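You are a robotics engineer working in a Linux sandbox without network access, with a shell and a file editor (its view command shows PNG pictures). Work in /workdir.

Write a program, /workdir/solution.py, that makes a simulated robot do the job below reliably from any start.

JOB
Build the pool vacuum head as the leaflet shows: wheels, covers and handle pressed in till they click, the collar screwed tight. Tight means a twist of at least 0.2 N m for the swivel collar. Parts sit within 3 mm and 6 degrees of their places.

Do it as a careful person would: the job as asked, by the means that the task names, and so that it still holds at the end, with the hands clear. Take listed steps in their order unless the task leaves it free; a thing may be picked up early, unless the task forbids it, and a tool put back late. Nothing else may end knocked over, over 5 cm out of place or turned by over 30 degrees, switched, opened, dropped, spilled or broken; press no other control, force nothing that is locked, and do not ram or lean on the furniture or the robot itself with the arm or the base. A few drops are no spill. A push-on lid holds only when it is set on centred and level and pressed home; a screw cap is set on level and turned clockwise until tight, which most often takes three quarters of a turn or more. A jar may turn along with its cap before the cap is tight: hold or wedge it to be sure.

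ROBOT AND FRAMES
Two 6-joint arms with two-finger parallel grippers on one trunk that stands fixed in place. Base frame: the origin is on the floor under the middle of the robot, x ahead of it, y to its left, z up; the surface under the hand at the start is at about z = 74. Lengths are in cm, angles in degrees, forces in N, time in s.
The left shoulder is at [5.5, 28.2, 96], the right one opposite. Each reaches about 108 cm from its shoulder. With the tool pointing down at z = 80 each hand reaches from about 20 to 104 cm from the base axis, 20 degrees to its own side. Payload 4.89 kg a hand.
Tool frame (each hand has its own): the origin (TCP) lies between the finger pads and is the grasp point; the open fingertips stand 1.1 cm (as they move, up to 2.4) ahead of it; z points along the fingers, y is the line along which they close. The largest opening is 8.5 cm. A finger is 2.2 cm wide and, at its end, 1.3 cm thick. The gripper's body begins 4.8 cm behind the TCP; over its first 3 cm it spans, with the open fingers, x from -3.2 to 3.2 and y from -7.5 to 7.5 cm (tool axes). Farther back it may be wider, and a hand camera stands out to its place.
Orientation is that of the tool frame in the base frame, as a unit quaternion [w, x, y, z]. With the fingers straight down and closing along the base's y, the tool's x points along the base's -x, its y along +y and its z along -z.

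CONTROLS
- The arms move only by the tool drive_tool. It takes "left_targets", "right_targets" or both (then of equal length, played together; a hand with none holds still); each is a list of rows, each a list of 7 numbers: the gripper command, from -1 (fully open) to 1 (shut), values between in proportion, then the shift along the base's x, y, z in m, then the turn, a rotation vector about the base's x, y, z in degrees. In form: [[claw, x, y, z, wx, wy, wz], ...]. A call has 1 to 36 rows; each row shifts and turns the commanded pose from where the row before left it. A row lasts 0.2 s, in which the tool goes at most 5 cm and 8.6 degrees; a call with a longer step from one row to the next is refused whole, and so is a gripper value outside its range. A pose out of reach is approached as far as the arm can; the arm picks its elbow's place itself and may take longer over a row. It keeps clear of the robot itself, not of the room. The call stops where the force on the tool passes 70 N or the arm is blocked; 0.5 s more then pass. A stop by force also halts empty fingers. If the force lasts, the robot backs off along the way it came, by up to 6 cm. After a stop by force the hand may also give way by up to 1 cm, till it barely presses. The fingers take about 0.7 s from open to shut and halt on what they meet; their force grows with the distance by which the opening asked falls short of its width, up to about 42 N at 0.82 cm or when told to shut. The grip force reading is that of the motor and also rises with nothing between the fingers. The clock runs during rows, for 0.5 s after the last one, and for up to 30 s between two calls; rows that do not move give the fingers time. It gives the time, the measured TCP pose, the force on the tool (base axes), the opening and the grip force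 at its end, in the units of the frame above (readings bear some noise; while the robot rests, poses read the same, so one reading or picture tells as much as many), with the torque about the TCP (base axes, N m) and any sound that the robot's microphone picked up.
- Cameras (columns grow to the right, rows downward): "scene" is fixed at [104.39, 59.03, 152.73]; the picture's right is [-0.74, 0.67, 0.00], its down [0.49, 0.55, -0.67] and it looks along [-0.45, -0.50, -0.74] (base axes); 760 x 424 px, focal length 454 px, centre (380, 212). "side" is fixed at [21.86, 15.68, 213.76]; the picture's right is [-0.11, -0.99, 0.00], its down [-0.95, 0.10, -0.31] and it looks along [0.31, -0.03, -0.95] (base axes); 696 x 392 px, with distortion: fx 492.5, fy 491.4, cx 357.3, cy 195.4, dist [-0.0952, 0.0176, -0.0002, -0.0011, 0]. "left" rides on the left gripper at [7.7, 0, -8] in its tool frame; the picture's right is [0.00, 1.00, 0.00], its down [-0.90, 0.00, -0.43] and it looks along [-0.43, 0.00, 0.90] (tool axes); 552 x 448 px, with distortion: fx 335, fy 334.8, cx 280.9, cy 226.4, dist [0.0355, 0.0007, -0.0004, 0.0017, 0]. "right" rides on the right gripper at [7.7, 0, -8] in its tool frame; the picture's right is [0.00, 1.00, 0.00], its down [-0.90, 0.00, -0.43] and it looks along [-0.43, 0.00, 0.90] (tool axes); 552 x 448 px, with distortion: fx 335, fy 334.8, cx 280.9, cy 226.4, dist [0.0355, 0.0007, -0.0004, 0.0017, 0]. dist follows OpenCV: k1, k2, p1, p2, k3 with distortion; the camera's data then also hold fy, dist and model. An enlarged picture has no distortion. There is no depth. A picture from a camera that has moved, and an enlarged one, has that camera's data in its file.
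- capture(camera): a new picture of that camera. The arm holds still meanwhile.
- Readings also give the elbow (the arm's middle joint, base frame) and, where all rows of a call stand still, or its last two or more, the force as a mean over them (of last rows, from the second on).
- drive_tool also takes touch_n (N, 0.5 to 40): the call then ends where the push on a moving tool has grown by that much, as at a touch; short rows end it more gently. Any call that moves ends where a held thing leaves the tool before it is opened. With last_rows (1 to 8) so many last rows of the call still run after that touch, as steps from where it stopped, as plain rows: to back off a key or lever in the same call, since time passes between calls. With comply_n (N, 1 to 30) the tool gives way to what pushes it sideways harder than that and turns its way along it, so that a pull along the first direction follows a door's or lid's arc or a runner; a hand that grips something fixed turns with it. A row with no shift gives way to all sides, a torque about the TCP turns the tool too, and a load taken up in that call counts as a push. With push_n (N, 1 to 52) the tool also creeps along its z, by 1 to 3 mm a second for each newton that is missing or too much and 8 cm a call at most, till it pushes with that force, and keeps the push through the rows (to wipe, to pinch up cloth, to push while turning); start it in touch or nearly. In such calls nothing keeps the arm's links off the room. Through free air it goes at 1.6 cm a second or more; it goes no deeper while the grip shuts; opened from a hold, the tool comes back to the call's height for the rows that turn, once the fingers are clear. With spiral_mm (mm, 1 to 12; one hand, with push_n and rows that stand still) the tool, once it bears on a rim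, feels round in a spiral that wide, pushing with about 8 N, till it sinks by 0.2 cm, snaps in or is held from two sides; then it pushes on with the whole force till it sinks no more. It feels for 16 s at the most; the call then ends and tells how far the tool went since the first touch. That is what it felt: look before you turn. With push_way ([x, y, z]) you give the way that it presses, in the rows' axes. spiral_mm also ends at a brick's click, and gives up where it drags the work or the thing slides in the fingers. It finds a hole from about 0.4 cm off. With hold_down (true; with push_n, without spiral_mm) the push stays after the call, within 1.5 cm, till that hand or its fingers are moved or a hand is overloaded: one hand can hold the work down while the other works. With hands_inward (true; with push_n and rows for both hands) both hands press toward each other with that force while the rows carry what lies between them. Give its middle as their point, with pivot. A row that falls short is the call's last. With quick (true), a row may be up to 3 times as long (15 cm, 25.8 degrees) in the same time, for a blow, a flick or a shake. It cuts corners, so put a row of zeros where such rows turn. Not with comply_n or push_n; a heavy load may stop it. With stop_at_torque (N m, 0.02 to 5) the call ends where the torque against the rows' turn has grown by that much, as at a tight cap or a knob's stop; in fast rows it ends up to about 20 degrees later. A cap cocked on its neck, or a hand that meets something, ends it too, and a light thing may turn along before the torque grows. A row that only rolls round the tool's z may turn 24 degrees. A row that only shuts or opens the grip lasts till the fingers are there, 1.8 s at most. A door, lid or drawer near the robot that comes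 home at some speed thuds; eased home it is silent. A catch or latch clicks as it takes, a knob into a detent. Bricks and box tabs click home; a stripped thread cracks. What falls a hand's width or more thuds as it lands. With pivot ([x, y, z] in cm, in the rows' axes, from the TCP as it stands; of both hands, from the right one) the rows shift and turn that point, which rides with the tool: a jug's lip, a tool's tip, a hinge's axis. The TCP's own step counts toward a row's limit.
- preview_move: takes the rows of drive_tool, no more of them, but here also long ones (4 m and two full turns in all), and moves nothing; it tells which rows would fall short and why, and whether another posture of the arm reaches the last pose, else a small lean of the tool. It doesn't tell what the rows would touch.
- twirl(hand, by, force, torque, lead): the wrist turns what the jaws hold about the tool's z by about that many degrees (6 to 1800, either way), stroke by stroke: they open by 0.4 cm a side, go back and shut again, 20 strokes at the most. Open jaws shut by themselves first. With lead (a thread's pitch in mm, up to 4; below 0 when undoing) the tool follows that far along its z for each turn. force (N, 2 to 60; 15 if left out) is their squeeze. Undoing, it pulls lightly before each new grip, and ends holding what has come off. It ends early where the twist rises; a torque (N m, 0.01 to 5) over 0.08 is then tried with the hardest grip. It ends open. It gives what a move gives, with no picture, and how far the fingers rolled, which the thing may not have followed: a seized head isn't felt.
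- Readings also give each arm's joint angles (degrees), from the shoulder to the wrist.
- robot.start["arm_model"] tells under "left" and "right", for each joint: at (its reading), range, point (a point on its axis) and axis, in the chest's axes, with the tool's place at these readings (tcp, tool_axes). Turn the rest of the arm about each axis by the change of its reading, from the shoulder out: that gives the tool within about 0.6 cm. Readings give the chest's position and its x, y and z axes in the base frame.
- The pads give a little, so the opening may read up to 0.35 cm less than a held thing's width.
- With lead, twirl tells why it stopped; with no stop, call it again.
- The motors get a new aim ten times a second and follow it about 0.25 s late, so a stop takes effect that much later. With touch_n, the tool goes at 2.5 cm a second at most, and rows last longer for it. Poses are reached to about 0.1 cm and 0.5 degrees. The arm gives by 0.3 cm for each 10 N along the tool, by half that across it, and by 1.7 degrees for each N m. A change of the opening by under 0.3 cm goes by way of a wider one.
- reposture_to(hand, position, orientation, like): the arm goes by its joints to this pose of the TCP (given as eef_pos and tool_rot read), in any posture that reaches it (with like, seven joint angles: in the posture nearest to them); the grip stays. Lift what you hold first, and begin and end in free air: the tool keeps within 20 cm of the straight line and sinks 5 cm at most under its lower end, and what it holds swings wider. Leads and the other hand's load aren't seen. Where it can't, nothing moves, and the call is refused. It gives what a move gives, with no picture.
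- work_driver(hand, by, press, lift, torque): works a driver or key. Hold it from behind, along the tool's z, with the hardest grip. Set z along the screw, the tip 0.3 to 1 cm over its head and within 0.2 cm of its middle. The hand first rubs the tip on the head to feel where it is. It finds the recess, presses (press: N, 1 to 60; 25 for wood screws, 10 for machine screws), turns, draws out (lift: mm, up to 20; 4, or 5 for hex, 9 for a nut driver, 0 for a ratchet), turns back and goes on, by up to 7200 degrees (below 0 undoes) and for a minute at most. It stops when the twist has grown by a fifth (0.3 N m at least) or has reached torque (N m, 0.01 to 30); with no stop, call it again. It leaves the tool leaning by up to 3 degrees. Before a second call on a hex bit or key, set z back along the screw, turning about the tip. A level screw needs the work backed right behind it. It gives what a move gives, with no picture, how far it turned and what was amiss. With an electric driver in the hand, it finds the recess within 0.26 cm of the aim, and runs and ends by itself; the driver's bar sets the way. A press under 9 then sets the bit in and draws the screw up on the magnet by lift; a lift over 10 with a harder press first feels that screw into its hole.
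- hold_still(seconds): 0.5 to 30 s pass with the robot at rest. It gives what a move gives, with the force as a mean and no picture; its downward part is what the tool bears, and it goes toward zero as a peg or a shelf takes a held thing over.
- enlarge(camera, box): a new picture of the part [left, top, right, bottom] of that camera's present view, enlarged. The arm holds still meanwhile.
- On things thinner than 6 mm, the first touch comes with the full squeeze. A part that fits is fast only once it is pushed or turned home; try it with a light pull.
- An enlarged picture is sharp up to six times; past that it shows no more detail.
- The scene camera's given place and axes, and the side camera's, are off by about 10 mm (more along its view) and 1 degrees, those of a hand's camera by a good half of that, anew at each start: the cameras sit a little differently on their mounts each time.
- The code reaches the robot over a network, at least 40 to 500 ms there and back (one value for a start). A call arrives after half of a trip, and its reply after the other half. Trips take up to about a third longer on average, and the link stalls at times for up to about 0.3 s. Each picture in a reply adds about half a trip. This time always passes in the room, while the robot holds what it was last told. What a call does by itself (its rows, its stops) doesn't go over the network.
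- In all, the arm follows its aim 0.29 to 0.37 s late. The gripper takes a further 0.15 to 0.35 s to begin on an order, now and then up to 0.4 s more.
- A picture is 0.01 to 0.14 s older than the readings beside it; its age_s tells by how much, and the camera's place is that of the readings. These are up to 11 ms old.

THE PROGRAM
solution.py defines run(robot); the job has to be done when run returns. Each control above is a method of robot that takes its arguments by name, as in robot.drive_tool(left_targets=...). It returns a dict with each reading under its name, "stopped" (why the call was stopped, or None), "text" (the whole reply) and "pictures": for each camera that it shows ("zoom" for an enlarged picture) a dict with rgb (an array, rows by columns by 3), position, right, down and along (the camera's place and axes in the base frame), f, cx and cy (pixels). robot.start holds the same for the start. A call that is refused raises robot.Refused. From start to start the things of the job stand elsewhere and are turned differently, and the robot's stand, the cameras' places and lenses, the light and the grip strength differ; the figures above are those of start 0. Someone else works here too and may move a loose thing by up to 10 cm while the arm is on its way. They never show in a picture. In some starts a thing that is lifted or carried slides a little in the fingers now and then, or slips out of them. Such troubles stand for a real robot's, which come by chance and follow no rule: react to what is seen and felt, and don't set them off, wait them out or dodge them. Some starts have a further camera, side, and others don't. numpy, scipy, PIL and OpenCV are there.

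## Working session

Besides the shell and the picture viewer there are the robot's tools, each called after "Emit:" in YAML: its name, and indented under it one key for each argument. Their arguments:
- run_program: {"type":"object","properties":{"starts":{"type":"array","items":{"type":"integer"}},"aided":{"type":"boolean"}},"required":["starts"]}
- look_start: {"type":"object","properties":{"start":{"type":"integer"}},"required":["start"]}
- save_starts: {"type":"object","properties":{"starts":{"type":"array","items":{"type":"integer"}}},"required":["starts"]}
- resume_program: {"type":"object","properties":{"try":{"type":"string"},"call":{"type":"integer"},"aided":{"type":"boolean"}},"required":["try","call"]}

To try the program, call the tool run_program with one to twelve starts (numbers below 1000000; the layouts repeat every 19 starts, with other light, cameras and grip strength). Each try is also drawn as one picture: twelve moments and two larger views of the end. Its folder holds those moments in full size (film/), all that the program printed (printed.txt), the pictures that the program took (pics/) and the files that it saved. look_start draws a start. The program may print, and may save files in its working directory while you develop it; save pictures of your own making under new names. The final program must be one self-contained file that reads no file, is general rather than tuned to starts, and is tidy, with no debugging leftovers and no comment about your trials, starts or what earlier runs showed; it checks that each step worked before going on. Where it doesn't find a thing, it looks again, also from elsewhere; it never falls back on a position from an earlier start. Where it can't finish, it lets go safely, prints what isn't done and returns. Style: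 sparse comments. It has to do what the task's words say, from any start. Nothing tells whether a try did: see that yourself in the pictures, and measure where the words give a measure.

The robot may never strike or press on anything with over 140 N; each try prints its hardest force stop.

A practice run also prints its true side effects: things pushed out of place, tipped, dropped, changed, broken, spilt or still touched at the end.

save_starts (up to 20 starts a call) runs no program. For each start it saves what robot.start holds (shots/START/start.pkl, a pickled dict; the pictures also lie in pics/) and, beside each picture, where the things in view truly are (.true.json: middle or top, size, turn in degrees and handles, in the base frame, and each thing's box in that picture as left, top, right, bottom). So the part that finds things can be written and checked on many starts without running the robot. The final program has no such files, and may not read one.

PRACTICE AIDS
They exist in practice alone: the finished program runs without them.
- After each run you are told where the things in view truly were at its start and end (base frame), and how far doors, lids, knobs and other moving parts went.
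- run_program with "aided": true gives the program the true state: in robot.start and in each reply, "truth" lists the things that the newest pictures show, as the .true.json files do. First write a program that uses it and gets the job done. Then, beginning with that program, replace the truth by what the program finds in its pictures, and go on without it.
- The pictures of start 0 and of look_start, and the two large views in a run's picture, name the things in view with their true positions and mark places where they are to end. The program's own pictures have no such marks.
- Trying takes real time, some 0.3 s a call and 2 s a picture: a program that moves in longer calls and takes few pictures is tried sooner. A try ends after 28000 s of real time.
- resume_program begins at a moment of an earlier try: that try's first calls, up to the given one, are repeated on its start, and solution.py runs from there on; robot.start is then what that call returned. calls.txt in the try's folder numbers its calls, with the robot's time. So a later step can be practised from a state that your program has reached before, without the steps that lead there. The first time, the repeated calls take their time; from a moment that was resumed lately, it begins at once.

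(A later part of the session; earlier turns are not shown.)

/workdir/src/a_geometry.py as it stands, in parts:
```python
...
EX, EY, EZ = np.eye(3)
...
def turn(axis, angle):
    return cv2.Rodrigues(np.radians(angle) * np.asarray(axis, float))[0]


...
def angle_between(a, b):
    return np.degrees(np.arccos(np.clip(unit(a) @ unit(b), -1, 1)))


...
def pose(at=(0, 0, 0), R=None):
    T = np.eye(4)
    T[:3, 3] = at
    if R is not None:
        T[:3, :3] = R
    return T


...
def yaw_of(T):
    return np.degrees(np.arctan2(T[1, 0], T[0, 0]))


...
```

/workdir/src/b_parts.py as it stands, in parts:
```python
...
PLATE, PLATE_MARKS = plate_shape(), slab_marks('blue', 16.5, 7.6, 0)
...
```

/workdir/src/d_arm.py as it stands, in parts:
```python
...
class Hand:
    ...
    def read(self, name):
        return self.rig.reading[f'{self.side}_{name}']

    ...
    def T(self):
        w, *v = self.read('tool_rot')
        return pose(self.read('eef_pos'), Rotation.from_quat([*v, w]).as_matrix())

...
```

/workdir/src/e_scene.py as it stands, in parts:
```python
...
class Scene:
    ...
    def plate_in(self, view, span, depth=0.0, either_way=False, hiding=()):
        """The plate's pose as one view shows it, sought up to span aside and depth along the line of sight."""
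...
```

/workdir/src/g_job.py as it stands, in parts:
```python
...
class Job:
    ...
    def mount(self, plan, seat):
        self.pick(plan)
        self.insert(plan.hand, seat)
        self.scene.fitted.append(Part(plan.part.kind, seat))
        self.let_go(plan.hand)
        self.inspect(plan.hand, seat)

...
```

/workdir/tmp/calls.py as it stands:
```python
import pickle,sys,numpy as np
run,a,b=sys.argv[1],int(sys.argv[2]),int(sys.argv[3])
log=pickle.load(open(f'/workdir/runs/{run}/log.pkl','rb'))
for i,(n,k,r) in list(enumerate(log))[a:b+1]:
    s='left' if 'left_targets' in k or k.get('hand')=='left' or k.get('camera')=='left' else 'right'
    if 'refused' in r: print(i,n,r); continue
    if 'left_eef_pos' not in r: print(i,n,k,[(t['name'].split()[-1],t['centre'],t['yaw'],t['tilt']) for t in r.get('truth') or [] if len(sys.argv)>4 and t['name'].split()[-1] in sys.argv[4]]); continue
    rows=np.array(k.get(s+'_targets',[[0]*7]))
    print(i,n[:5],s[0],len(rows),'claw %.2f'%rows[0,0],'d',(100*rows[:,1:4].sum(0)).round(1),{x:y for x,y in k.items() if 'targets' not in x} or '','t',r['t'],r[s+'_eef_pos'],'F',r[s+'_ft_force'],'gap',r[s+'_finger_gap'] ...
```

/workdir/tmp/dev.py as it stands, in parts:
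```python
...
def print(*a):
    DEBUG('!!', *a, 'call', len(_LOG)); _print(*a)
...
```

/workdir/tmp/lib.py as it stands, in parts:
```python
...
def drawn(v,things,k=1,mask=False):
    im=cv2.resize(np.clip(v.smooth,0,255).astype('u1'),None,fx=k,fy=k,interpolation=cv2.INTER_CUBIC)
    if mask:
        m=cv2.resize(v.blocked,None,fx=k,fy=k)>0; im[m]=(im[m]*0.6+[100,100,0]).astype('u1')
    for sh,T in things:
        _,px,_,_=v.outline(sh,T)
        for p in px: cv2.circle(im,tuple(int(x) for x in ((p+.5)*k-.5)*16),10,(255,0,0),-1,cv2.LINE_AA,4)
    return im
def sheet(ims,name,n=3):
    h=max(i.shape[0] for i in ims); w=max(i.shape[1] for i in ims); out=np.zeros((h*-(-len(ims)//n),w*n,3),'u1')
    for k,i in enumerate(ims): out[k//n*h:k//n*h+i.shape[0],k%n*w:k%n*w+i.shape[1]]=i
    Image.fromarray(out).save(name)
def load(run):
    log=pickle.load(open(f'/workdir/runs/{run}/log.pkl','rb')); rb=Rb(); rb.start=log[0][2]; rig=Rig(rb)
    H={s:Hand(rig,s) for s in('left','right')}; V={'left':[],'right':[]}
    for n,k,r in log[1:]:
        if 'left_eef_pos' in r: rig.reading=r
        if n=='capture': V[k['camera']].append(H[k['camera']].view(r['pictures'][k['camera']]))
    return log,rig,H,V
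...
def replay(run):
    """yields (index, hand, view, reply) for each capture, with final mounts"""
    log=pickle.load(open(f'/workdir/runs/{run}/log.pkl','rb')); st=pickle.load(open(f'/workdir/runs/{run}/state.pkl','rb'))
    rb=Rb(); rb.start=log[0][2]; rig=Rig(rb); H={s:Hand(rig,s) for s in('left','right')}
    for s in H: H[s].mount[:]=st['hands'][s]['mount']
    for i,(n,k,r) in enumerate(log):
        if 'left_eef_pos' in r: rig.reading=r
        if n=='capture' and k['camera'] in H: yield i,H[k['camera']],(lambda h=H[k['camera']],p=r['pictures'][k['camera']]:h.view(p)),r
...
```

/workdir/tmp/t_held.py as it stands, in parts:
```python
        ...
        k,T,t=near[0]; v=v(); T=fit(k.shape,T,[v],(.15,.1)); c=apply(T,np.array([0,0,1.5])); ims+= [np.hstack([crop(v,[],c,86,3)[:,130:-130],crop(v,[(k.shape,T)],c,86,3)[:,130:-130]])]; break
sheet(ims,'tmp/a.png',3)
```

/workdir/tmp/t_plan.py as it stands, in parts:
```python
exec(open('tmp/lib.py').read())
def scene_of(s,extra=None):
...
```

Emit:
run_program:
  starts: [18,4,6,7,8,9,10,11,12,13]
  aided: true

```text
start 18: the program ran to its end; ended at 708 s after 258 calls; force stops 0; side effects: none; picture: runs/013_start18/film.png
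truly, at the start (base frame, cm): vacuum plate middle [76.3, -4.3, 75.8], turned 93.0 degrees; steel weight middle [70.4, -27.6, 74.9], turned 14.0 degrees; steel weight middle [84.4, -26.2, 74.9], turned 38.0 degrees; steel weight middle [76.9, -30.0, 74.9], turned 160.0 degrees; steel weight middle [72.8, -37.1, 74.9], turned 87.0 degrees; hose swivel middle [98.9, 14.9, 76.0], turned 45.0 degrees; vacuum wheel middle [72.9, 14.3, 76.0], turned 168.0 degrees; vacuum wheel middle [106.7, 28.3, 76.0], turned -177.0 degrees; vacuum wheel middle [85.9, 40.6, 76.0], turned -23.0 degrees; vacuum wheel middle [75.5, 34.8, 76.0], turned 109.0 degrees; weight cover middle [91.5, -9.9, 75.1], turned -116.0 degrees; weight cover middle [92.8, -26.3, 75.1], turned 131.0 degrees; swivel collar middle [95.3, -0.4, 74.9], turned -3.0 degrees; pole handle middle [90.3, 16.5, 79.9], turned -18.0 degrees; parts holder middle [83.8, 26.0, 74.6], turned -90.0 degrees
truly, at the end (base frame, cm): vacuum plate middle [76.4, -4.2, 75.8], turned 92.0 degrees; steel weight middle [77.8, -12.4, 76.3], turned 92.0 degrees; steel weight middle [75.1, 4.1, 76.3], turned 92.0 degrees; steel weight middle [75.6, -12.5, 76.3], turned 92.0 degrees; steel weight middle [77.3, 4.1, 76.3], turned 91.0 degrees; hose swivel middle [73.8, -4.2, 78.5], turned 47.0 degrees; vacuum wheel middle [80.8, -18.1, 76.1], turned 92.0 degrees; vacuum wheel middle [80.0, 9.9, 76.1], turned 92.0 degrees; vacuum wheel middle [72.8, -18.3, 76.1], turned -89.0 degrees; vacuum wheel middle [72.0, 9.7, 76.1], turned -89.0 degrees; weight cover middle [76.6, -12.5, 76.6], turned -89.0 degrees; weight cover middle [76.2, 4.1, 76.6], turned 91.0 degrees; swivel collar middle [73.8, -4.3, 76.7], turned 179.0 degrees;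 pole handle middle [81.6, -4.1, 81.3], turned -87.0 degrees
fitting the wheel: the fingers did not close on it
The vacuum head is built.
calls 259 cpu 87 wall 1397 t 707.7

start 4: the program ran to its end; ended at 611 s after 238 calls; force stops 0; side effects: none; picture: runs/013_start4/film.png
truly, at the start (base frame, cm): vacuum plate middle [75.6, 8.1, 75.8], turned -89.0 degrees; steel weight middle [63.6, 4.5, 74.9], turned -133.0 degrees; steel weight middle [71.0, -13.4, 74.9], turned -22.0 degrees; steel weight middle [93.9, -33.7, 74.9], turned -166.0 degrees; steel weight middle [90.1, 2.0, 74.9], turned 126.0 degrees; hose swivel middle [62.4, 37.9, 76.0], turned 5.0 degrees; vacuum wheel middle [73.2, 51.0, 76.0], turned 114.0 degrees; vacuum wheel middle [94.4, 9.2, 76.0], turned -73.0 degrees; vacuum wheel middle [93.8, 33.5, 76.0], turned 133.0 degrees; vacuum wheel middle [91.6, 23.7, 76.0], turned -43.0 degrees; weight cover middle [90.4, -12.9, 75.1], turned -28.0 degrees; weight cover middle [82.3, -29.9, 75.1], turned 16.0 degrees; swivel collar middle [98.0, -23.0, 74.9], turned 55.0 degrees; pole handle middle [85.8, 44.6, 79.9], turned -105.0 degrees; parts holder middle [78.8, 36.0, 74.6], turned -90.0 degrees
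truly, at the end (base frame, cm): vacuum plate middle [75.2, 8.1, 75.8], turned -94.0 degrees; steel weight middle [76.9, 16.3, 76.3], turned -94.0 degrees; steel weight middle [73.5, 0.0, 76.3], turned -94.0 degrees; steel weight middle [74.7, 16.5, 76.3], turned 85.0 degrees; steel weight middle [75.8, -0.2, 76.3], turned 86.0 degrees; hose swivel middle [77.8, 7.9, 78.5], turned 2.0 degrees; vacuum wheel middle [72.2, 22.4, 76.1], turned 86.0 degrees; vacuum wheel middle [80.2, 21.8, 76.1], turned -94.0 degrees; vacuum wheel middle [78.2, -6.1, 76.1], turned 86.0 degrees; vacuum wheel middle [70.2, -5.5, 76.1], turned -94.0 degrees; weight cover middle [75.8, 16.4, 76.6], turned -5.0 degrees; weight cover middle [74.6, -0.1, 76.6], turned -4.0 degrees; swivel collar middle [77.8, 8.0, 76.7], turned -128.0 degrees; pole handle middle [70.0, 8.5, 81.3], turned -93.0 degrees
fitting the weight: the fingers did not close on it
The vacuum head is built.
calls 239 cpu 52 wall 1286 t 610.8

start 6: the program ran to its end; ended at 608 s after 265 calls; force stops 0; side effects: none; picture: runs/013_start6/film.png
truly, at the start (base frame, cm): vacuum plate middle [75.7, -6.7, 75.8], turned -91.0 degrees; steel weight middle [69.7, -34.0, 74.9], turned -50.0 degrees; steel weight middle [93.6, -23.5, 74.9], turned 11.0 degrees; steel weight middle [63.5, -41.5, 74.9], turned 41.0 degrees; steel weight middle [100.9, -35.7, 74.9], turned 134.0 degrees; hose swivel middle [91.7, 5.8, 76.0], turned 153.0 degrees; vacuum wheel middle [62.5, 10.7, 76.0], turned 0.0 degrees; vacuum wheel middle [91.5, 30.9, 75.5], turned 91.0 degrees; vacuum wheel middle [71.8, 34.5, 76.0], turned -178.0 degrees; vacuum wheel middle [75.6, 13.5, 76.0], turned -77.0 degrees; weight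 cover middle [81.0, -31.9, 75.1], turned 135.0 degrees; weight cover middle [90.4, -33.0, 75.1], turned -178.0 degrees; swivel collar middle [89.9, -3.0, 74.9], turned -90.0 degrees; pole handle middle [77.4, 33.7, 79.9], turned 65.0 degrees; parts holder middle [78.7, 21.0, 74.6], turned -90.0 degrees
truly, at the end (base frame, cm): vacuum plate middle [75.0, -6.6, 75.8], turned -98.0 degrees; steel weight middle [75.0, 1.8, 76.3], turned -99.0 degrees; steel weight middle [72.7, -14.7, 76.3], turned 82.0 degrees; steel weight middle [77.2, 1.5, 76.3], turned -98.0 degrees; steel weight middle [75.0, -15.0, 76.3], turned -98.0 degrees; hose swivel middle [77.5, -7.0, 78.5], turned 145.0 degrees; vacuum wheel middle [77.1, -21.0, 76.1], turned 82.0 degrees; vacuum wheel middle [80.9, 6.7, 76.1], turned 82.0 degrees; vacuum wheel middle [72.9, 7.8, 76.1], turned -98.0 degrees; vacuum wheel middle [69.1, -19.9, 76.1], turned -98.0 degrees; weight cover middle [76.1, 1.6, 76.6], turned 172.0 degrees; weight cover middle [73.9, -14.8, 76.6], turned 172.0 degrees; swivel collar middle [77.6, -7.0, 76.7], turned 91.0 degrees; pole handle middle [69.8, -5.9, 81.3], turned 81.0 degrees
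fitting the wheel: the left hand did not get through: stopped in row 13 (left hand): the arm was blocked; the commanded pose is now the measured one
setting down: it did not come down on the table
fitting the weight: the fingers did not close on it
fitting the cover: the right hand did not get through: stopped in row 10 (right hand): the held thing left the tool; the commanded pose is now the measured one
The vacuum head is built.
calls 266 cpu 60 wall 1299 t 607.9

start 7: the program ran to its end; ended at 518 s after 210 calls; force stops 0; side effects: none; picture: runs/013_start7/film.png
truly, at the start (base frame, cm): vacuum plate middle [66.6, 10.8, 75.8], turned 78.0 degrees; steel weight middle [89.1, 6.9, 74.9], turned 168.0 degrees; steel weight middle [59.6, -16.9, 74.9], turned 8.0 degrees; steel weight middle [89.3, -11.5, 74.9], turned 82.0 degrees; steel weight middle [64.8, -26.8, 74.9], turned -68.0 degrees; hose swivel middle [94.0, 43.1, 76.0], turned -146.0 degrees; vacuum wheel middle [93.5, 27.7, 76.0], turned -146.0 degrees; vacuum wheel middle [92.5, 13.1, 76.0], turned 86.0 degrees; vacuum wheel middle [58.7, 40.1, 76.0], turned 180.0 degrees; vacuum wheel middle [85.2, 25.2, 76.0], turned 128.0 degrees; weight cover middle [82.9, -2.2, 75.1], turned -108.0 degrees; weight cover middle [71.4, -13.9, 75.1], turned -133.0 degrees; swivel collar middle [93.0, -0.9, 74.9], turned 100.0 degrees; pole handle middle [61.9, 47.2, 79.9], turned -66.0 degrees; parts holder middle [73.8, 36.0, 74.6], turned -90.0 degrees
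truly, at the end (base frame, cm): vacuum plate middle [67.0, 10.5, 75.8], turned 75.0 degrees; steel weight middle [66.0, 2.3, 76.3], turned 76.0 degrees; steel weight middle [68.2, 18.9, 76.3], turned -105.0 degrees; steel weight middle [70.3, 18.2, 76.3], turned 74.0 degrees; steel weight middle [63.8, 2.8, 76.3], turned -106.0 degrees; hose swivel middle [64.5, 11.2, 78.5], turned -147.0 degrees; vacuum wheel middle [59.5, -1.9, 76.1], turned -106.0 degrees; vacuum wheel middle [66.8, 25.1, 76.1], turned 74.0 degrees; vacuum wheel middle [74.6, 23.0, 76.1], turned -105.0 degrees; vacuum wheel middle [67.2, -4.0, 76.1], turned 75.0 degrees; weight cover middle [69.2, 18.5, 76.6], turned -105.0 degrees; weight cover middle [64.8, 2.5, 76.6], turned -105.0 degrees; swivel collar middle [64.5, 11.2, 76.7], turned -79.0 degrees; pole handle middle [72.0, 9.2, 81.3], turned -105.0 degrees
The vacuum head is built.
calls 211 cpu 47 wall 1149 t 517.7

start 8: the program ran to its end; ended at 527 s after 227 calls; force stops 0; side effects: none; picture: runs/013_start8/film.png
truly, at the start (base frame, cm): vacuum plate middle [68.8, -2.8, 75.8], turned -94.0 degrees; steel weight middle [57.8, -25.5, 74.9], turned 129.0 degrees; steel weight middle [56.6, -19.6, 74.9], turned 125.0 degrees; steel weight middle [81.5, -14.8, 74.9], turned -114.0 degrees; steel weight middle [89.9, -26.1, 74.9], turned 60.0 degrees; hose swivel middle [90.5, -0.6, 76.0], turned 146.0 degrees; vacuum wheel middle [58.5, 28.8, 76.0], turned 19.0 degrees; vacuum wheel middle [67.5, 40.0, 76.0], turned -150.0 degrees; vacuum wheel middle [58.4, 18.9, 76.0], turned -120.0 degrees; vacuum wheel middle [88.4, 18.1, 76.0], turned 160.0 degrees; weight cover middle [92.9, -17.7, 75.1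], turned 93.0 degrees; weight cover middle [62.8, -44.7, 75.1], turned 172.0 degrees; swivel collar middle [75.2, -28.2, 74.9], turned 129.0 degrees; pole handle middle [94.9, 8.2, 79.9], turned -106.0 degrees; parts holder middle [73.8, 26.0, 74.6], turned -90.0 degrees
truly, at the end (base frame, cm): vacuum plate middle [68.1, -2.7, 75.8], turned -100.0 degrees; steel weight middle [67.6, -11.1, 76.3], turned 80.0 degrees; steel weight middle [65.4, -10.7, 76.3], turned 79.0 degrees; steel weight middle [68.5, 5.6, 76.3], turned -100.0 degrees; steel weight middle [70.7, 5.2, 76.3], turned 80.0 degrees; hose swivel middle [70.7, -3.2, 78.5], turned 137.0 degrees; vacuum wheel middle [61.6, -15.7, 76.1], turned 79.0 degrees; vacuum wheel middle [66.6, 11.8, 76.1], turned -101.0 degrees; vacuum wheel middle [69.5, -17.2, 76.1], turned -100.0 degrees; vacuum wheel middle [74.5, 10.4, 76.1], turned 79.0 degrees; weight cover middle [66.6, -10.9, 76.6], turned 80.0 degrees; weight cover middle [69.5, 5.5, 76.6], turned 170.0 degrees; swivel collar middle [70.6, -3.2, 76.7], turned -62.0 degrees; pole handle middle [62.9, -1.8, 81.3], turned -100.0 degrees
fitting the swivel: the right hand did not get through: stopped in row 10 (right hand): the held thing left the tool; the commanded pose is now the measured one
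The vacuum head is built.
calls 228 cpu 55 wall 1183 t 526.5

start 9: the program ran to its end; ended at 96 s after 47 calls; force stops 0; side effects: none; picture: runs/013_start9/film.png
truly, at the start (base frame, cm): vacuum plate middle [75.4, 0.9, 75.8], turned -90.0 degrees; steel weight middle [70.6, -48.2, 74.9], turned -101.0 degrees; steel weight middle [80.8, -42.7, 74.9], turned -37.0 degrees; steel weight middle [63.0, -39.8, 74.9], turned 109.0 degrees; steel weight middle [89.6, -28.5, 74.9], turned -17.0 degrees; hose swivel middle [93.9, 6.8, 76.0], turned 165.0 degrees; vacuum wheel middle [65.4, 38.5, 76.0], turned -96.0 degrees; vacuum wheel middle [89.0, 13.8, 76.0], turned 158.0 degrees; vacuum wheel middle [63.0, 16.7, 76.0], turned 126.0 degrees; vacuum wheel middle [91.8, -7.6, 76.0], turned 83.0 degrees; weight cover middle [79.6, -23.3, 75.1], turned 60.0 degrees; weight cover middle [98.2, -24.2, 75.1], turned 5.0 degrees; swivel collar middle [69.1, -24.1, 74.9], turned -99.0 degrees; pole handle middle [64.0, 24.1, 79.9], turned -113.0 degrees; parts holder middle [78.8, 26.0, 74.6], turned -90.0 degrees
truly, at the end (base frame, cm): vacuum plate middle [75.4, 0.9, 75.8], turned -90.0 degrees; steel weight middle [70.6, -48.2, 74.9], turned -101.0 degrees; steel weight middle [80.8, -42.7, 74.9], turned -37.0 degrees; steel weight middle [63.0, -39.8, 74.9], turned 109.0 degrees; steel weight middle [89.6, -28.5, 74.9], turned -17.0 degrees; hose swivel middle [93.9, 6.8, 76.0], turned 165.0 degrees; vacuum wheel middle [65.4, 38.5, 76.0], turned -96.0 degrees; vacuum wheel middle [89.0, 13.8, 76.0], turned 158.0 degrees; vacuum wheel middle [63.0, 16.7, 76.0], turned 126.0 degrees; vacuum wheel middle [91.8, -7.6, 76.0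], turned 83.0 degrees; weight cover middle [79.6, -23.3, 75.1], turned 60.0 degrees; weight cover middle [98.2, -24.2, 75.1], turned 5.0 degrees; swivel collar middle [69.1, -24.1, 74.9], turned -99.0 degrees; pole handle middle [64.0, 24.1, 79.9], turned -113.0 degrees
Stopped: the right camera could not be calibrated
Not done: fitting the wheel, fitting the weight, fitting the cover, fitting the swivel, fitting the collar, tightening the collar, fitting the handle
calls 48 cpu 14 wall 148 t 95.4

start 10: the program ran to its end; ended at 553 s after 236 calls; force stops 0; side effects: none; picture: runs/013_start10/film.png
truly, at the start (base frame, cm): vacuum plate middle [72.7, 5.7, 75.8], turned -89.0 degrees; steel weight middle [74.4, -37.5, 74.9], turned 152.0 degrees; steel weight middle [76.1, -21.1, 74.9], turned 132.0 degrees; steel weight middle [86.1, -20.7, 74.9], turned 115.0 degrees; steel weight middle [90.1, -26.8, 74.9], turned -47.0 degrees; hose swivel middle [85.1, 16.3, 76.0], turned 107.0 degrees; vacuum wheel middle [83.6, 48.9, 76.0], turned 85.0 degrees; vacuum wheel middle [93.7, 20.4, 76.0], turned 25.0 degrees; vacuum wheel middle [67.5, 26.6, 76.0], turned 170.0 degrees; vacuum wheel middle [75.6, 48.6, 76.0], turned -120.0 degrees; weight cover middle [91.5, -1.9, 75.1], turned 49.0 degrees; weight cover middle [101.1, -13.7, 75.1], turned -104.0 degrees; swivel collar middle [94.6, 7.2, 74.9], turned 86.0 degrees; pole handle middle [63.8, 36.3, 79.9], turned -92.0 degrees; parts holder middle [78.8, 36.0, 74.6], turned -90.0 degrees
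truly, at the end (base frame, cm): vacuum plate middle [73.1, 5.5, 75.8], turned -91.0 degrees; steel weight middle [72.2, 13.8, 76.3], turned 89.0 degrees; steel weight middle [74.4, 13.7, 76.3], turned 89.0 degrees; steel weight middle [71.9, -2.8, 76.3], turned 89.0 degrees; steel weight middle [74.0, -2.8, 76.3], turned -91.0 degrees; hose swivel middle [75.6, 5.4, 78.5], turned 107.0 degrees; vacuum wheel middle [69.3, 19.6, 76.1], turned 89.0 degrees; vacuum wheel middle [77.3, 19.4, 76.1], turned 89.0 degrees; vacuum wheel middle [68.8, -8.4, 76.1], turned 89.0 degrees; vacuum wheel middle [76.8, -8.6, 76.1], turned -91.0 degrees; weight cover middle [73.2, 13.8, 76.6], turned 89.0 degrees; weight cover middle [72.9, -2.8, 76.6], turned 179.0 degrees; swivel collar middle [75.7, 5.4, 76.7], turned -94.0 degrees; pole handle middle [67.9, 5.6, 81.3], turned -91.0 degrees
The vacuum head is built.
calls 237 cpu 49 wall 1206 t 553.0

start 11: the program ran to its end; ended at 516 s after 215 calls; force stops 0; side effects: none; picture: runs/013_start11/film.png
truly, at the start (base frame, cm): vacuum plate middle [67.6, -9.1, 75.8], turned -88.0 degrees; steel weight middle [58.4, -32.4, 74.9], turned -117.0 degrees; steel weight middle [58.7, -47.6, 74.9], turned 42.0 degrees; steel weight middle [81.1, -10.1, 74.9], turned 116.0 degrees; steel weight middle [67.2, -40.9, 74.9], turned 164.0 degrees; hose swivel middle [87.1, 5.3, 76.0], turned -103.0 degrees; vacuum wheel middle [98.9, 12.3, 76.0], turned -103.0 degrees; vacuum wheel middle [89.9, -3.3, 76.0], turned -26.0 degrees; vacuum wheel middle [60.6, 30.9, 76.0], turned 53.0 degrees; vacuum wheel middle [95.9, 22.2, 76.0], turned 75.0 degrees; weight cover middle [65.5, -32.1, 75.1], turned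 -118.0 degrees; weight cover middle [82.4, -31.2, 75.1], turned -67.0 degrees; swivel collar middle [85.0, -20.1, 74.9], turned -87.0 degrees; pole handle middle [61.1, 12.4, 79.9], turned -73.0 degrees; parts holder middle [73.8, 21.0, 74.6], turned -90.0 degrees
truly, at the end (base frame, cm): vacuum plate middle [67.8, -9.1, 75.8], turned -88.0 degrees; steel weight middle [69.2, -17.4, 76.3], turned -88.0 degrees; steel weight middle [66.4, -0.8, 76.3], turned 92.0 degrees; steel weight middle [68.6, -0.8, 76.3], turned 92.0 degrees; steel weight middle [66.9, -17.4, 76.3], turned 92.0 degrees; hose swivel middle [70.3, -9.0, 78.5], turned -101.0 degrees; vacuum wheel middle [71.3, 5.0, 76.1], turned -88.0 degrees; vacuum wheel middle [72.2, -23.0, 76.1], turned -88.0 degrees; vacuum wheel middle [64.2, -23.2, 76.1], turned 92.0 degrees; vacuum wheel middle [63.3, 4.7, 76.1], turned 92.0 degrees; weight cover middle [68.0, -17.4, 76.6], turned -88.0 degrees; weight cover middle [67.5, -0.8, 76.6], turned -88.0 degrees; swivel collar middle [70.4, -9.0, 76.7], turned 95.0 degrees; pole handle middle [62.6, -9.3, 81.3], turned -88.0 degrees
The vacuum head is built.
calls 216 cpu 45 wall 1105 t 516.3

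start 12: the program ran to its end; ended at 581 s after 212 calls; force stops 0; side effects: none; picture: runs/013_start12/film.png
truly, at the start (base frame, cm): vacuum plate middle [68.0, 8.0, 75.8], turned -90.0 degrees; steel weight middle [67.6, -36.5, 74.9], turned 153.0 degrees; steel weight middle [56.3, -4.3, 74.9], turned -31.0 degrees; steel weight middle [95.3, -23.0, 74.9], turned -110.0 degrees; steel weight middle [74.7, -25.7, 74.9], turned 94.0 degrees; hose swivel middle [94.5, -6.4, 76.0], turned -177.0 degrees; vacuum wheel middle [65.0, 50.8, 76.0], turned -165.0 degrees; vacuum wheel middle [56.4, 16.1, 76.0], turned 21.0 degrees; vacuum wheel middle [91.4, 38.9, 76.0], turned 130.0 degrees; vacuum wheel middle [83.4, 19.2, 76.0], turned 41.0 degrees; weight cover middle [84.6, 3.9, 75.1], turned 40.0 degrees; weight cover middle [83.8, -5.4, 75.1], turned -118.0 degrees; swivel collar middle [83.4, -21.2, 74.9], turned -4.0 degrees; pole handle middle [72.4, 50.1, 79.9], turned -117.0 degrees; parts holder middle [73.8, 36.0, 74.6], turned -90.0 degrees
truly, at the end (base frame, cm): vacuum plate middle [68.5, 8.0, 75.8], turned -93.0 degrees; steel weight middle [70.1, 16.2, 76.3], turned 87.0 degrees; steel weight middle [67.8, 16.4, 76.3], turned -92.0 degrees; steel weight middle [69.2, -0.3, 76.3], turned -92.0 degrees; steel weight middle [66.9, -0.2, 76.3], turned 87.0 degrees; hose swivel middle [71.1, 7.8, 78.5], turned -179.0 degrees; vacuum wheel middle [73.2, 21.8, 76.1], turned -93.0 degrees; vacuum wheel middle [63.8, -5.8, 76.1], turned 87.0 degrees; vacuum wheel middle [65.2, 22.2, 76.1], turned 88.0 degrees; vacuum wheel middle [71.8, -6.2, 76.1], turned 87.0 degrees; weight cover middle [68.1, -0.3, 76.6], turned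 -3.0 degrees; weight cover middle [68.9, 16.3, 76.6], turned -93.0 degrees; swivel collar middle [71.1, 7.9, 76.7], turned 173.0 degrees; pole handle middle [63.3, 8.2, 81.3], turned -92.0 degrees
The vacuum head is built.
calls 213 cpu 50 wall 1183 t 580.9

start 13: the program ran to its end; ended at 538 s after 224 calls; force stops 0; side effects: none; picture: runs/013_start13/film.png
truly, at the start (base frame, cm): vacuum plate middle [59.2, -7.6, 75.8], turned -91.0 degrees; steel weight middle [62.6, -52.5, 74.9], turned -168.0 degrees; steel weight middle [68.1, -32.9, 74.9], turned -115.0 degrees; steel weight middle [75.5, -27.8, 74.9], turned 113.0 degrees; steel weight middle [75.0, -35.1, 74.9], turned 159.0 degrees; hose swivel middle [80.4, -8.7, 76.0], turned -110.0 degrees; vacuum wheel middle [54.9, 17.4, 76.0], turned -122.0 degrees; vacuum wheel middle [65.1, 32.1, 76.0], turned -178.0 degrees; vacuum wheel middle [73.7, 0.5, 76.0], turned -174.0 degrees; vacuum wheel middle [71.6, 32.7, 76.0], turned -94.0 degrees; weight cover middle [85.1, -29.7, 75.1], turned -131.0 degrees; weight cover middle [82.9, -39.8, 75.1], turned -14.0 degrees; swivel collar middle [87.0, -19.1, 74.9], turned -7.0 degrees; pole handle middle [55.6, 31.5, 79.9], turned 122.0 degrees; parts holder middle [68.8, 21.0, 74.6], turned -90.0 degrees
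truly, at the end (base frame, cm): vacuum plate middle [59.0, -7.8, 75.8], turned -92.0 degrees; steel weight middle [58.2, 0.5, 76.3], turned -93.0 degrees; steel weight middle [60.4, 0.5, 76.3], turned -93.0 degrees; steel weight middle [59.8, -16.2, 76.3], turned 88.0 degrees; steel weight middle [57.6, -16.1, 76.3], turned 88.0 degrees; hose swivel middle [61.6, -7.9, 78.5], turned -110.0 degrees; vacuum wheel middle [62.5, -22.0, 76.1], turned -92.0 degrees; vacuum wheel middle [63.5, 6.0, 76.1], turned 86.0 degrees; vacuum wheel middle [54.5, -21.7, 76.1], turned -92.0 degrees; vacuum wheel middle [55.5, 6.3, 76.1], turned -92.0 degrees; weight cover middle [59.3, 0.5, 76.6], turned -92.0 degrees; weight cover middle [58.7, -16.1, 76.6], turned -2.0 degrees; swivel collar middle [61.6, -7.9, 76.7], turned 172.0 degrees; pole handle middle [53.8, -7.6, 81.3], turned 90.0 degrees
fitting the cover: the fingers did not close on it
The vacuum head is built.
calls 225 cpu 51 wall 1073 t 537.9
```

```bash
cd /workdir; cat runs/013_start9/debug.txt | cut -c1-200; grep -v '^seed' runs/013_start6/debug.txt | sed -n 5,50p | cut -c1-220
```

```text
calibrated left [75.48  0.94 75.43] -90.19 [0.24 0.58 0.29] [0.72 0.64 0.61 0.68]
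calibrated right [75.27  0.94 75.56] -89.06 [-0.25  0.06  1.53] [0.24 0.67 0.38 0.73]
calibrated right [75.27  0.99 75.77] -89.0 [-0.21  0.28  1.3 ] [0.25 0.68 0.34 0.72]
calibrated right [75.27  1.03 75.77] -89.3 [-0.06  0.29  1.32] [0.41 0.68 0.3  0.7 ]
!! Stopped: the right camera could not be calibrated call 47
!! Not done: fitting the wheel, fitting the weight, fitting the cover, fitting the swivel, fitting the collar, tightening the collar, fitting the handle call 48
wheel right [62.51 10.7  75.99] cost 5.43 lean 0.0 0.1 t 58.7 call 37
  refine [0.59 0.59] [ 0.   -0.07] -0.16
  gap 3.94 [-0.03  0.02  0.12]
  plate 0.62 [0.03 0.04 0.  ] -0.05
  held [0.78 0.75 0.71 0.7 ] [-0.04 -0.04 -0.    0.    0.   -0.35] [-0.04 -0.04 -0.    0.    0.   -0.35]
  lowered 0.0 [0.03 0.03 0.  ] [0.7, 0.5, 1.1] snap
  plate 0.7 [0.04 0.02 0.  ] -0.24
wheel right [75.63 13.52 75.99] cost 5.47 lean 0.0 0.0 t 104.6 call 49
  refine [0.55 0.55] [-0.04 -0.01] 0.17
  gap 3.9 [-0.06 -0.03  0.04]
  plate 0.61 [-0.03 -0.01  0.01] 0.14
  held [0.76 0.73 0.7  0.7 ] [-0.03 -0.01 -0.    0.    0.   -0.05] [-0.03 -0.01 -0.    0.02  0.   -0.35]
  lowered 0.0 [-0.02  0.04  0.  ] [0.6, 0.8, -0.1] snap
  plate 0.69 [-0.01 -0.03  0.01] -0.01
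wheel left [71.83 34.54 75.99] cost 24.63 lean 24.0 0.0 t 129.1 call 61
  refine [0.58 0.58] [0.07 0.04] -0.75
  gap 3.93 [0.03 0.03 0.08]
  plate 0.71 [0.06 0.13 0.02] -0.09
  held [0.77 0.74 0.7  0.71] [ 0.   -0.09  0.   -0.   -0.   -0.04] [ 0.   -0.09  0.   -0.   -0.   -0.05]
  lowered 0.0 [ 0.01 -0.03  0.  ] [1.3, 0.3, 0.3] snap
  plate 0.72 [ 0.   -0.02  0.02] 0.15
relay wheel left [91.51 30.91 75.49] [72.84 41.39 75.99] call 74
  refine [0.72 0.43] [0.04 0.1 ] 0.0
  gap 3.9 [ 0.01  0.02 -0.01]
!! fitting the wheel: the left hand did not get through: stopped in row 13 (left hand): the arm was blocked; the commanded pose is now the measured one call 80
  held [0.72 0.63 0.64 0.64] [-0.03 -0.04 -0.06  0.57 -0.01 -0.33] [ 0.05 -0.03 -0.15  0.58  0.87 -0.33]
!! setting down: it did not come down on the table call 84
  held [0.72 0.62 0.65 0.65] [ 0.03 -0.01  0.04  0.1  -0.   -0.06] [ 0.12 -0.   -0.06  0.11  0.9  -0.05]
wheel left [72.84 41.39 75.99] cost 7.51 lean 0.0 0.0 t 191.7 call 91
  refine [0.31 0.55] [-0.3  -0.21] -0.14
  gap 3.91 [ 0.04 -0.01 -0.  ]
  plate 0.65 [-0.05 -0.12  0.03] -0.06
  held [0.74 0.71 0.68 0.68] [-0.06  0.01 -0.    0.    0.   -0.15] [-0.07  0.02 -0.    0.01  0.   -0.55]
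  lowered 0.03 [-0.01 -0.04  0.03] [0.8, 0.0, -0.5] snap
  plate 0.71 [0.01 0.   0.03] 0.09
weight right [ 69.72 -34.    74.89] cost 7.63 lean 0.0 0.0 t 218.7 call 103
  refine [0.54 0.54] [0.04 0.01] 0.28
  gap 3.96 [-0.03 -0.03  0.05]
  plate 0.77 [ 0.02 -0.01 -0.  ] -0.15
  held [0.75 0.72 0.7  0.59] [-0.08 -0.07 -0.   -0.   -0.    0.37] [-0.08 -0.07 -0.   -0.   -0.    0.37]
  lowered -0.0 [ 0.07  0.01 -0.  ] [0.0, -0.5, 0.8] 
  plate 0.77 [-0.02 -0.01  0.  ] 0.06
  seated weight [0.64 0.67] [0.03 0.56] [0.04 2.66]
weight right [ 63.46 -41.53  74.89] cost 8.72 lean 0.0 0.0 t 245.2 call 116
  refine [0.61 0.61] [ 0.06 -0.03] -0.45
  gap 0.0 [-0.04 -0.02  0.04]
```

```bash
cd /workdir; grep -h calibrated runs/01[23]*/debug.txt | cut -c1-120; ls runs/013_start9/pics | grep png | head -40
```

```text
calibrated left [55.06  7.11 75.44] -91.43 [-0.16  0.12 -1.04] [0.77 0.78 0.66 0.76]
calibrated right [55.07  7.18 75.4 ] -91.66 [-0.36  0.18 -0.35] [0.81 0.81 0.68 0.76]
calibrated left [59.62  7.87 75.32] -90.25 [ 0.63 -0.72  0.1 ] [0.71 0.7  0.7  0.71]
calibrated right [59.68  7.92 75.43] -89.96 [ 0.24 -0.06 -0.91] [0.71 0.71 0.61 0.71]
calibrated left [76.19 -4.2  75.41] 93.09 [-0.02  0.22  0.28] [0.72 0.74 0.65 0.77]
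calibrated right [76.25 -4.23 75.39] 93.15 [ 0.32 -0.25 -0.89] [0.77 0.79 0.63 0.76]
calibrated left [73.88 -3.24 75.42] -91.91 [ 0.11  0.59 -0.84] [0.76 0.75 0.66 0.75]
calibrated right [73.87 -3.16 75.45] -91.96 [ 0.17 -0.02 -0.38] [0.71 0.72 0.59 0.73]
calibrated left [73.69 -2.78 75.41] -88.29 [ 0.08 -0.26  0.87] [0.76 0.74 0.67 0.75]
calibrated right [73.65 -2.83 75.46] -88.36 [ 0.07  0.7  -0.74] [0.7  0.7  0.57 0.72]
calibrated left [ 66.25 -21.73  75.45] -89.88 [-0.09  0.28  1.73] [0.72 0.78 0.67 0.71]
calibrated right [ 66.33 -21.79  75.44] -90.08 [-0.28  0.43  0.38] [0.72 0.72 0.64 0.74]
calibrated left [72.8   5.59 75.41] -88.81 [-0.77  0.05 -0.25] [0.78 0.77 0.71 0.75]
calibrated right [72.77  5.64 75.47] -88.89 [-0.49  0.44 -0.25] [0.67 0.65 0.6  0.71]
calibrated left [67.65 -8.9  75.45] -87.33 [ 0.23  0.64 -0.23] [0.8  0.77 0.7  0.77]
calibrated right [67.68 -9.03 75.42] -87.39 [-0.3   0.08  0.56] [0.79 0.78 0.63 0.75]
calibrated left [68.04  8.06 75.47] -89.76 [-0.04 -0.4   0.55] [0.67 0.69 0.61 0.69]
calibrated right [68.03  7.97 75.41] -89.87 [-0.57 -0.27  0.69] [0.75 0.71 0.63 0.72]
calibrated left [59.29 -7.66 75.34] -90.93 [0.31 0.23 0.27] [0.74 0.74 0.68 0.71]
calibrated right [59.24 -7.6  75.43] -91.04 [-0.06 -0.21  0.93] [0.76 0.74 0.65 0.76]
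calibrated left [76.18 -4.21 75.43] 93.07 [-0.02  0.22  0.26] [0.72 0.74 0.64 0.77]
calibrated right [76.25 -4.24 75.4 ] 93.06 [ 0.31 -0.25 -0.91] [0.76 0.77 0.65 0.77]
calibrated left [75.72  8.04 75.46] -88.49 [-0.47 -0.56  0.2 ] [0.75 0.74 0.66 0.73]
calibrated right [75.62  8.03 75.43] -88.47 [-0.09  0.24  1.14] [0.73 0.64 0.61 0.71]
calibrated left [75.78 -6.68 75.4 ] -91.32 [0.58 0.24 0.15] [0.76 0.77 0.68 0.78]
calibrated right [75.76 -6.75 75.39] -91.39 [-0.26  0.16  0.11] [0.77 0.78 0.63 0.77]
calibrated left [66.66 10.78 75.4 ] 77.65 [-0.65  0.41 -0.75] [0.71 0.72 0.69 0.71]
calibrated right [66.58 10.74 75.36] 77.6 [0.02 0.   0.36] [0.77 0.74 0.67 0.74]
calibrated left [68.71 -2.69 75.41] -93.67 [-0.   -0.12 -1.08] [0.75 0.75 0.64 0.77]
calibrated right [68.77 -2.77 75.42] -93.93 [ 0.31  0.15 -1.05] [0.76 0.74 0.63 0.75]
calibrated left [75.48  0.94 75.43] -90.19 [0.24 0.58 0.29] [0.72 0.64 0.61 0.68]
calibrated right [75.27  0.94 75.56] -89.06 [-0.25  0.06  1.53] [0.24 0.67 0.38 0.73]
calibrated right [75.27  0.99 75.77] -89.0 [-0.21  0.28  1.3 ] [0.25 0.68 0.34 0.72]
calibrated right [75.27  1.03 75.77] -89.3 [-0.06  0.29  1.32] [0.41 0.68 0.3  0.7 ]
!! Stopped: the right camera could not be calibrated call 47
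000_left.png
000_right.png
000_scene.png
000_side.png
004_left.png
006_left.png
009_left.png
011_left.png
015_left.png
017_left.png
020_left.png
022_left.png
026_right.png
029_right.png
031_right.png
034_right.png
035_scene.png
038_right.png
040_right.png
043_right.png
045_right.png
046_scene.png
048_right.png
051_right.png
053_right.png
056_right.png
057_scene.png
```

```bash
cd /workdir; python3 tmp/calls.py 013_start6 78 90; python3 - <<'EOF'
import pickle,numpy as np
log=pickle.load(open('runs/013_start6/log.pkl','rb'))
for i in (79,80,81,82,83,84):
    r=log[i][2]
    if 'left_eef_pos' in r: print(i,r['left_joint angles'],r['left_elbow'],r['left_tool_rot'],r['right_eef_pos'])
print(log[80][2]['text'][:900])
print(np.round(log[80][1]['left_targets'],3))
EOF
cat > tmp/t_c9.py <<'EOF'
exec(open('tmp/lib.py').read())
run=sys.argv[1]; side=sys.argv[2]
vs=[(v,r) for i,h,v,r in replay(run) if h.side==side]
sc=Scene(); t=[t for t in vs[0][1]['truth'] if 'plate' in t['name']][0]; sc.plate=pose([*t['centre'][:2],75.4],turn(EZ,t['yaw']))
ims=[]
for i,h,v,r in replay(run):
    if h.side!=side or len(ims)>=4: continue
    h.mount[:]=np.eye(4); v=v(); s,T=sc.plate_in(v,8,3.2,either_way=True); print(s,T[:3,3],yaw_of(T),angle_between(T[:3,2],EZ)); ims.append(drawn(v,[(PLATE,T)],1))
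sheet(ims,'tmp/a.png',2)
EOF
python3 tmp/t_c9.py 013_start9 right
```

```text
78 drive l 1 claw 1.00 d [0. 0. 0.]  t 168.4 [91.58, 31.0, 76.93] F [0.4, 0.3, 0.3] gap 3.9  
79 drive l 15 claw 1.00 d [-18.7  11.7   4.3]  t 171.7 [75.26, 40.89, 90.41] F [-0.8, 0.1, 0.5] gap 3.9  stopped in row 13 (left hand): the arm was blocked; the commanded pose is now the measured one
80 drive l 5 claw 1.00 d [-2.5  1.6 -9.1]  t 173.7 [72.8, 42.54, 81.2] F [-0.7, 0.2, -0.1] gap 3.9  
81 capture {'camera': 'left'} []
82 drive l 6 claw 1.00 d [-0. -0. -3.] {'touch_n': 4} t 176.0 [72.82, 42.57, 78.2] F [-0.3, -0.7, -0.9] gap 3.9  
83 drive l 19 claw 1.00 d [-0.   0.  -2.7] {'touch_n': 4} t 178.9 [71.86, 42.14, 77.89] F [0.0, 0.0, -0.8] gap 3.9  stopped in row 8 (left hand): the arm was blocked (hand on something outside); the commanded pose is now the m
84 drive l 8 claw 1.00 d [0.3 0.2 3.3]  t 181.4 [72.2, 42.28, 81.28] F [1.0, 0.0, -1.3] gap 3.9  
85 capture {'camera': 'left'} []
86 drive l 7 claw 1.00 d [ 0.2  0.2 -3. ] {'touch_n': 4} t 183.9 [72.39, 42.44, 78.24] F [0.0, -0.4, 0.2] gap 3.9  
87 drive l 19 claw 1.00 d [ 0.1  0.1 -2.7] {'touch_n': 4} t 187.4 [72.56, 42.52, 76.54] F [0.3, -0.4, 0.5] gap 3.9  stopped in row 14 (left hand): the force on the tool changed by as much as was asked; the commanded pose now l
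88 drive l 1 claw -0.14 d [0. 0. 0.]  t 188.7 [72.56, 42.52, 76.54] F [-0.2, 1.5, 0.2] gap 4.93  
89 drive l 4 claw -0.14 d [0. 0. 8.]  t 190.2 [72.54, 42.51, 84.43] F [0.2, -0.5, -0.2] gap 4.93  
90 drive l 4 claw -0.14 d [0. 0. 8.]  t 191.7 [72.54, 42.51, 92.56] F [0.1, -0.5, 0.5] gap 4.93  
79 [-25.3, 39.5, 0.0, 79.0, 90.3, 44.7, 52.4] [30.71, 52.74, 128.78] [-0.306, -0.634, 0.638, -0.31] [40.33, -54.2, 104.99]
80 [-28.9, 46.8, 0.0, 83.4, 91.3, 40.7, 42.6] [33.38, 56.15, 125.01] [-0.348, -0.613, 0.614, -0.354] [40.34, -54.24, 104.95]
82 [-28.8, 49.7, 0.0, 83.1, 93.4, 41.0, 42.0] [34.89, 56.96, 123.7] [-0.35, -0.611, 0.616, -0.353] [40.37, -54.22, 104.96]
83 [-28.8, 49.1, 0.0, 85.0, 94.3, 41.1, 41.5] [34.47, 56.81, 124.02] [-0.351, -0.608, 0.619, -0.353] [40.38, -54.2, 104.96]
84 [-28.8, 46.5, 0.0, 83.9, 90.5, 41.1, 41.5] [33.2, 56.39, 125.17] [-0.351, -0.608, 0.619, -0.352] [40.36, -54.23, 104.96]
t: 173.7
left_eef_pos: [72.8, 42.54, 81.2]
left_tool_rot: [-0.348, -0.613, 0.614, -0.354]
left_ft_force: [-0.7, 0.2, -0.1]
left_ft_torque: [-0.02, -0.01, 0.02]
left_finger_gap: 3.9
left_finger_force: 41.1
left_joint angles: [-28.9, 46.8, 0.0, 83.4, 91.3, 40.7, 42.6]
left_elbow: [33.38, 56.15, 125.01]
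right_eef_pos: [40.34, -54.24, 104.95]
right_tool_rot: [-0.001, 0.001, 1.0, 0.0]
right_ft_force: [0.0, -0.1, 0.0]
right_ft_torque: [-0.02, 0.01, 0.0]
right_finger_gap: 4.93
right_finger_force: 0.0
right_joint angles: [-41.1, -20.2, 0.0, 120.1, 99.8, 90.1, -41.0]
right_elbow: [-4.55, -31.48, 135.6]
left joints allow a turn about the tool's z of: [210.0, -130.0]
the left wrist leant on something, up to 10 N
chest position: [-0.01, -0.01, 96.0]
chest axes: [[1.0, 0.0, 0.0001], [0.0, 1.0, 0.0001], [-0.0001, -0.0001, 1.0]]
hardest press of base, trunk or arm so far: 31 N
stops so far: 1
[[ 1.000e+00  0.000e+00  0.000e+00  2.000e-03 -0.000e+00 -0.000e+00
   0.000e+00]
 [ 1.000e+00 -2.500e-02  1.600e-02 -2.000e-03 -7.868e+00  1.510e-01
   3.900e-02]
 [ 1.000e+00  0.000e+00  0.000e+00 -3.000e-02  0.000e+00 -0.000e+00
   0.000e+00]
 [ 1.000e+00  0.000e+00  0.000e+00 -3.000e-02  0.000e+00  0.000e+00
   0.000e+00]
 [ 1.000e+00  0.000e+00  0.000e+00 -3.000e-02  0.000e+00  0.000e+00
   0.000e+00]]
0.39245943287669066 [75.59084986  1.03410509 77.27405469] -90.13554349642904 0.8599419565460477
0.6821645434931055 [75.8128969   1.08265405 77.26066893] -90.04789928008876 0.9669608163662893
0.4433432233422576 [74.2403378   0.40466693 77.35319203] -89.71960691466015 1.0519998795472605
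0.7492540122476193 [75.17332843  1.08326153 77.16415324] -90.19959767652766 1.3072006106871805
```

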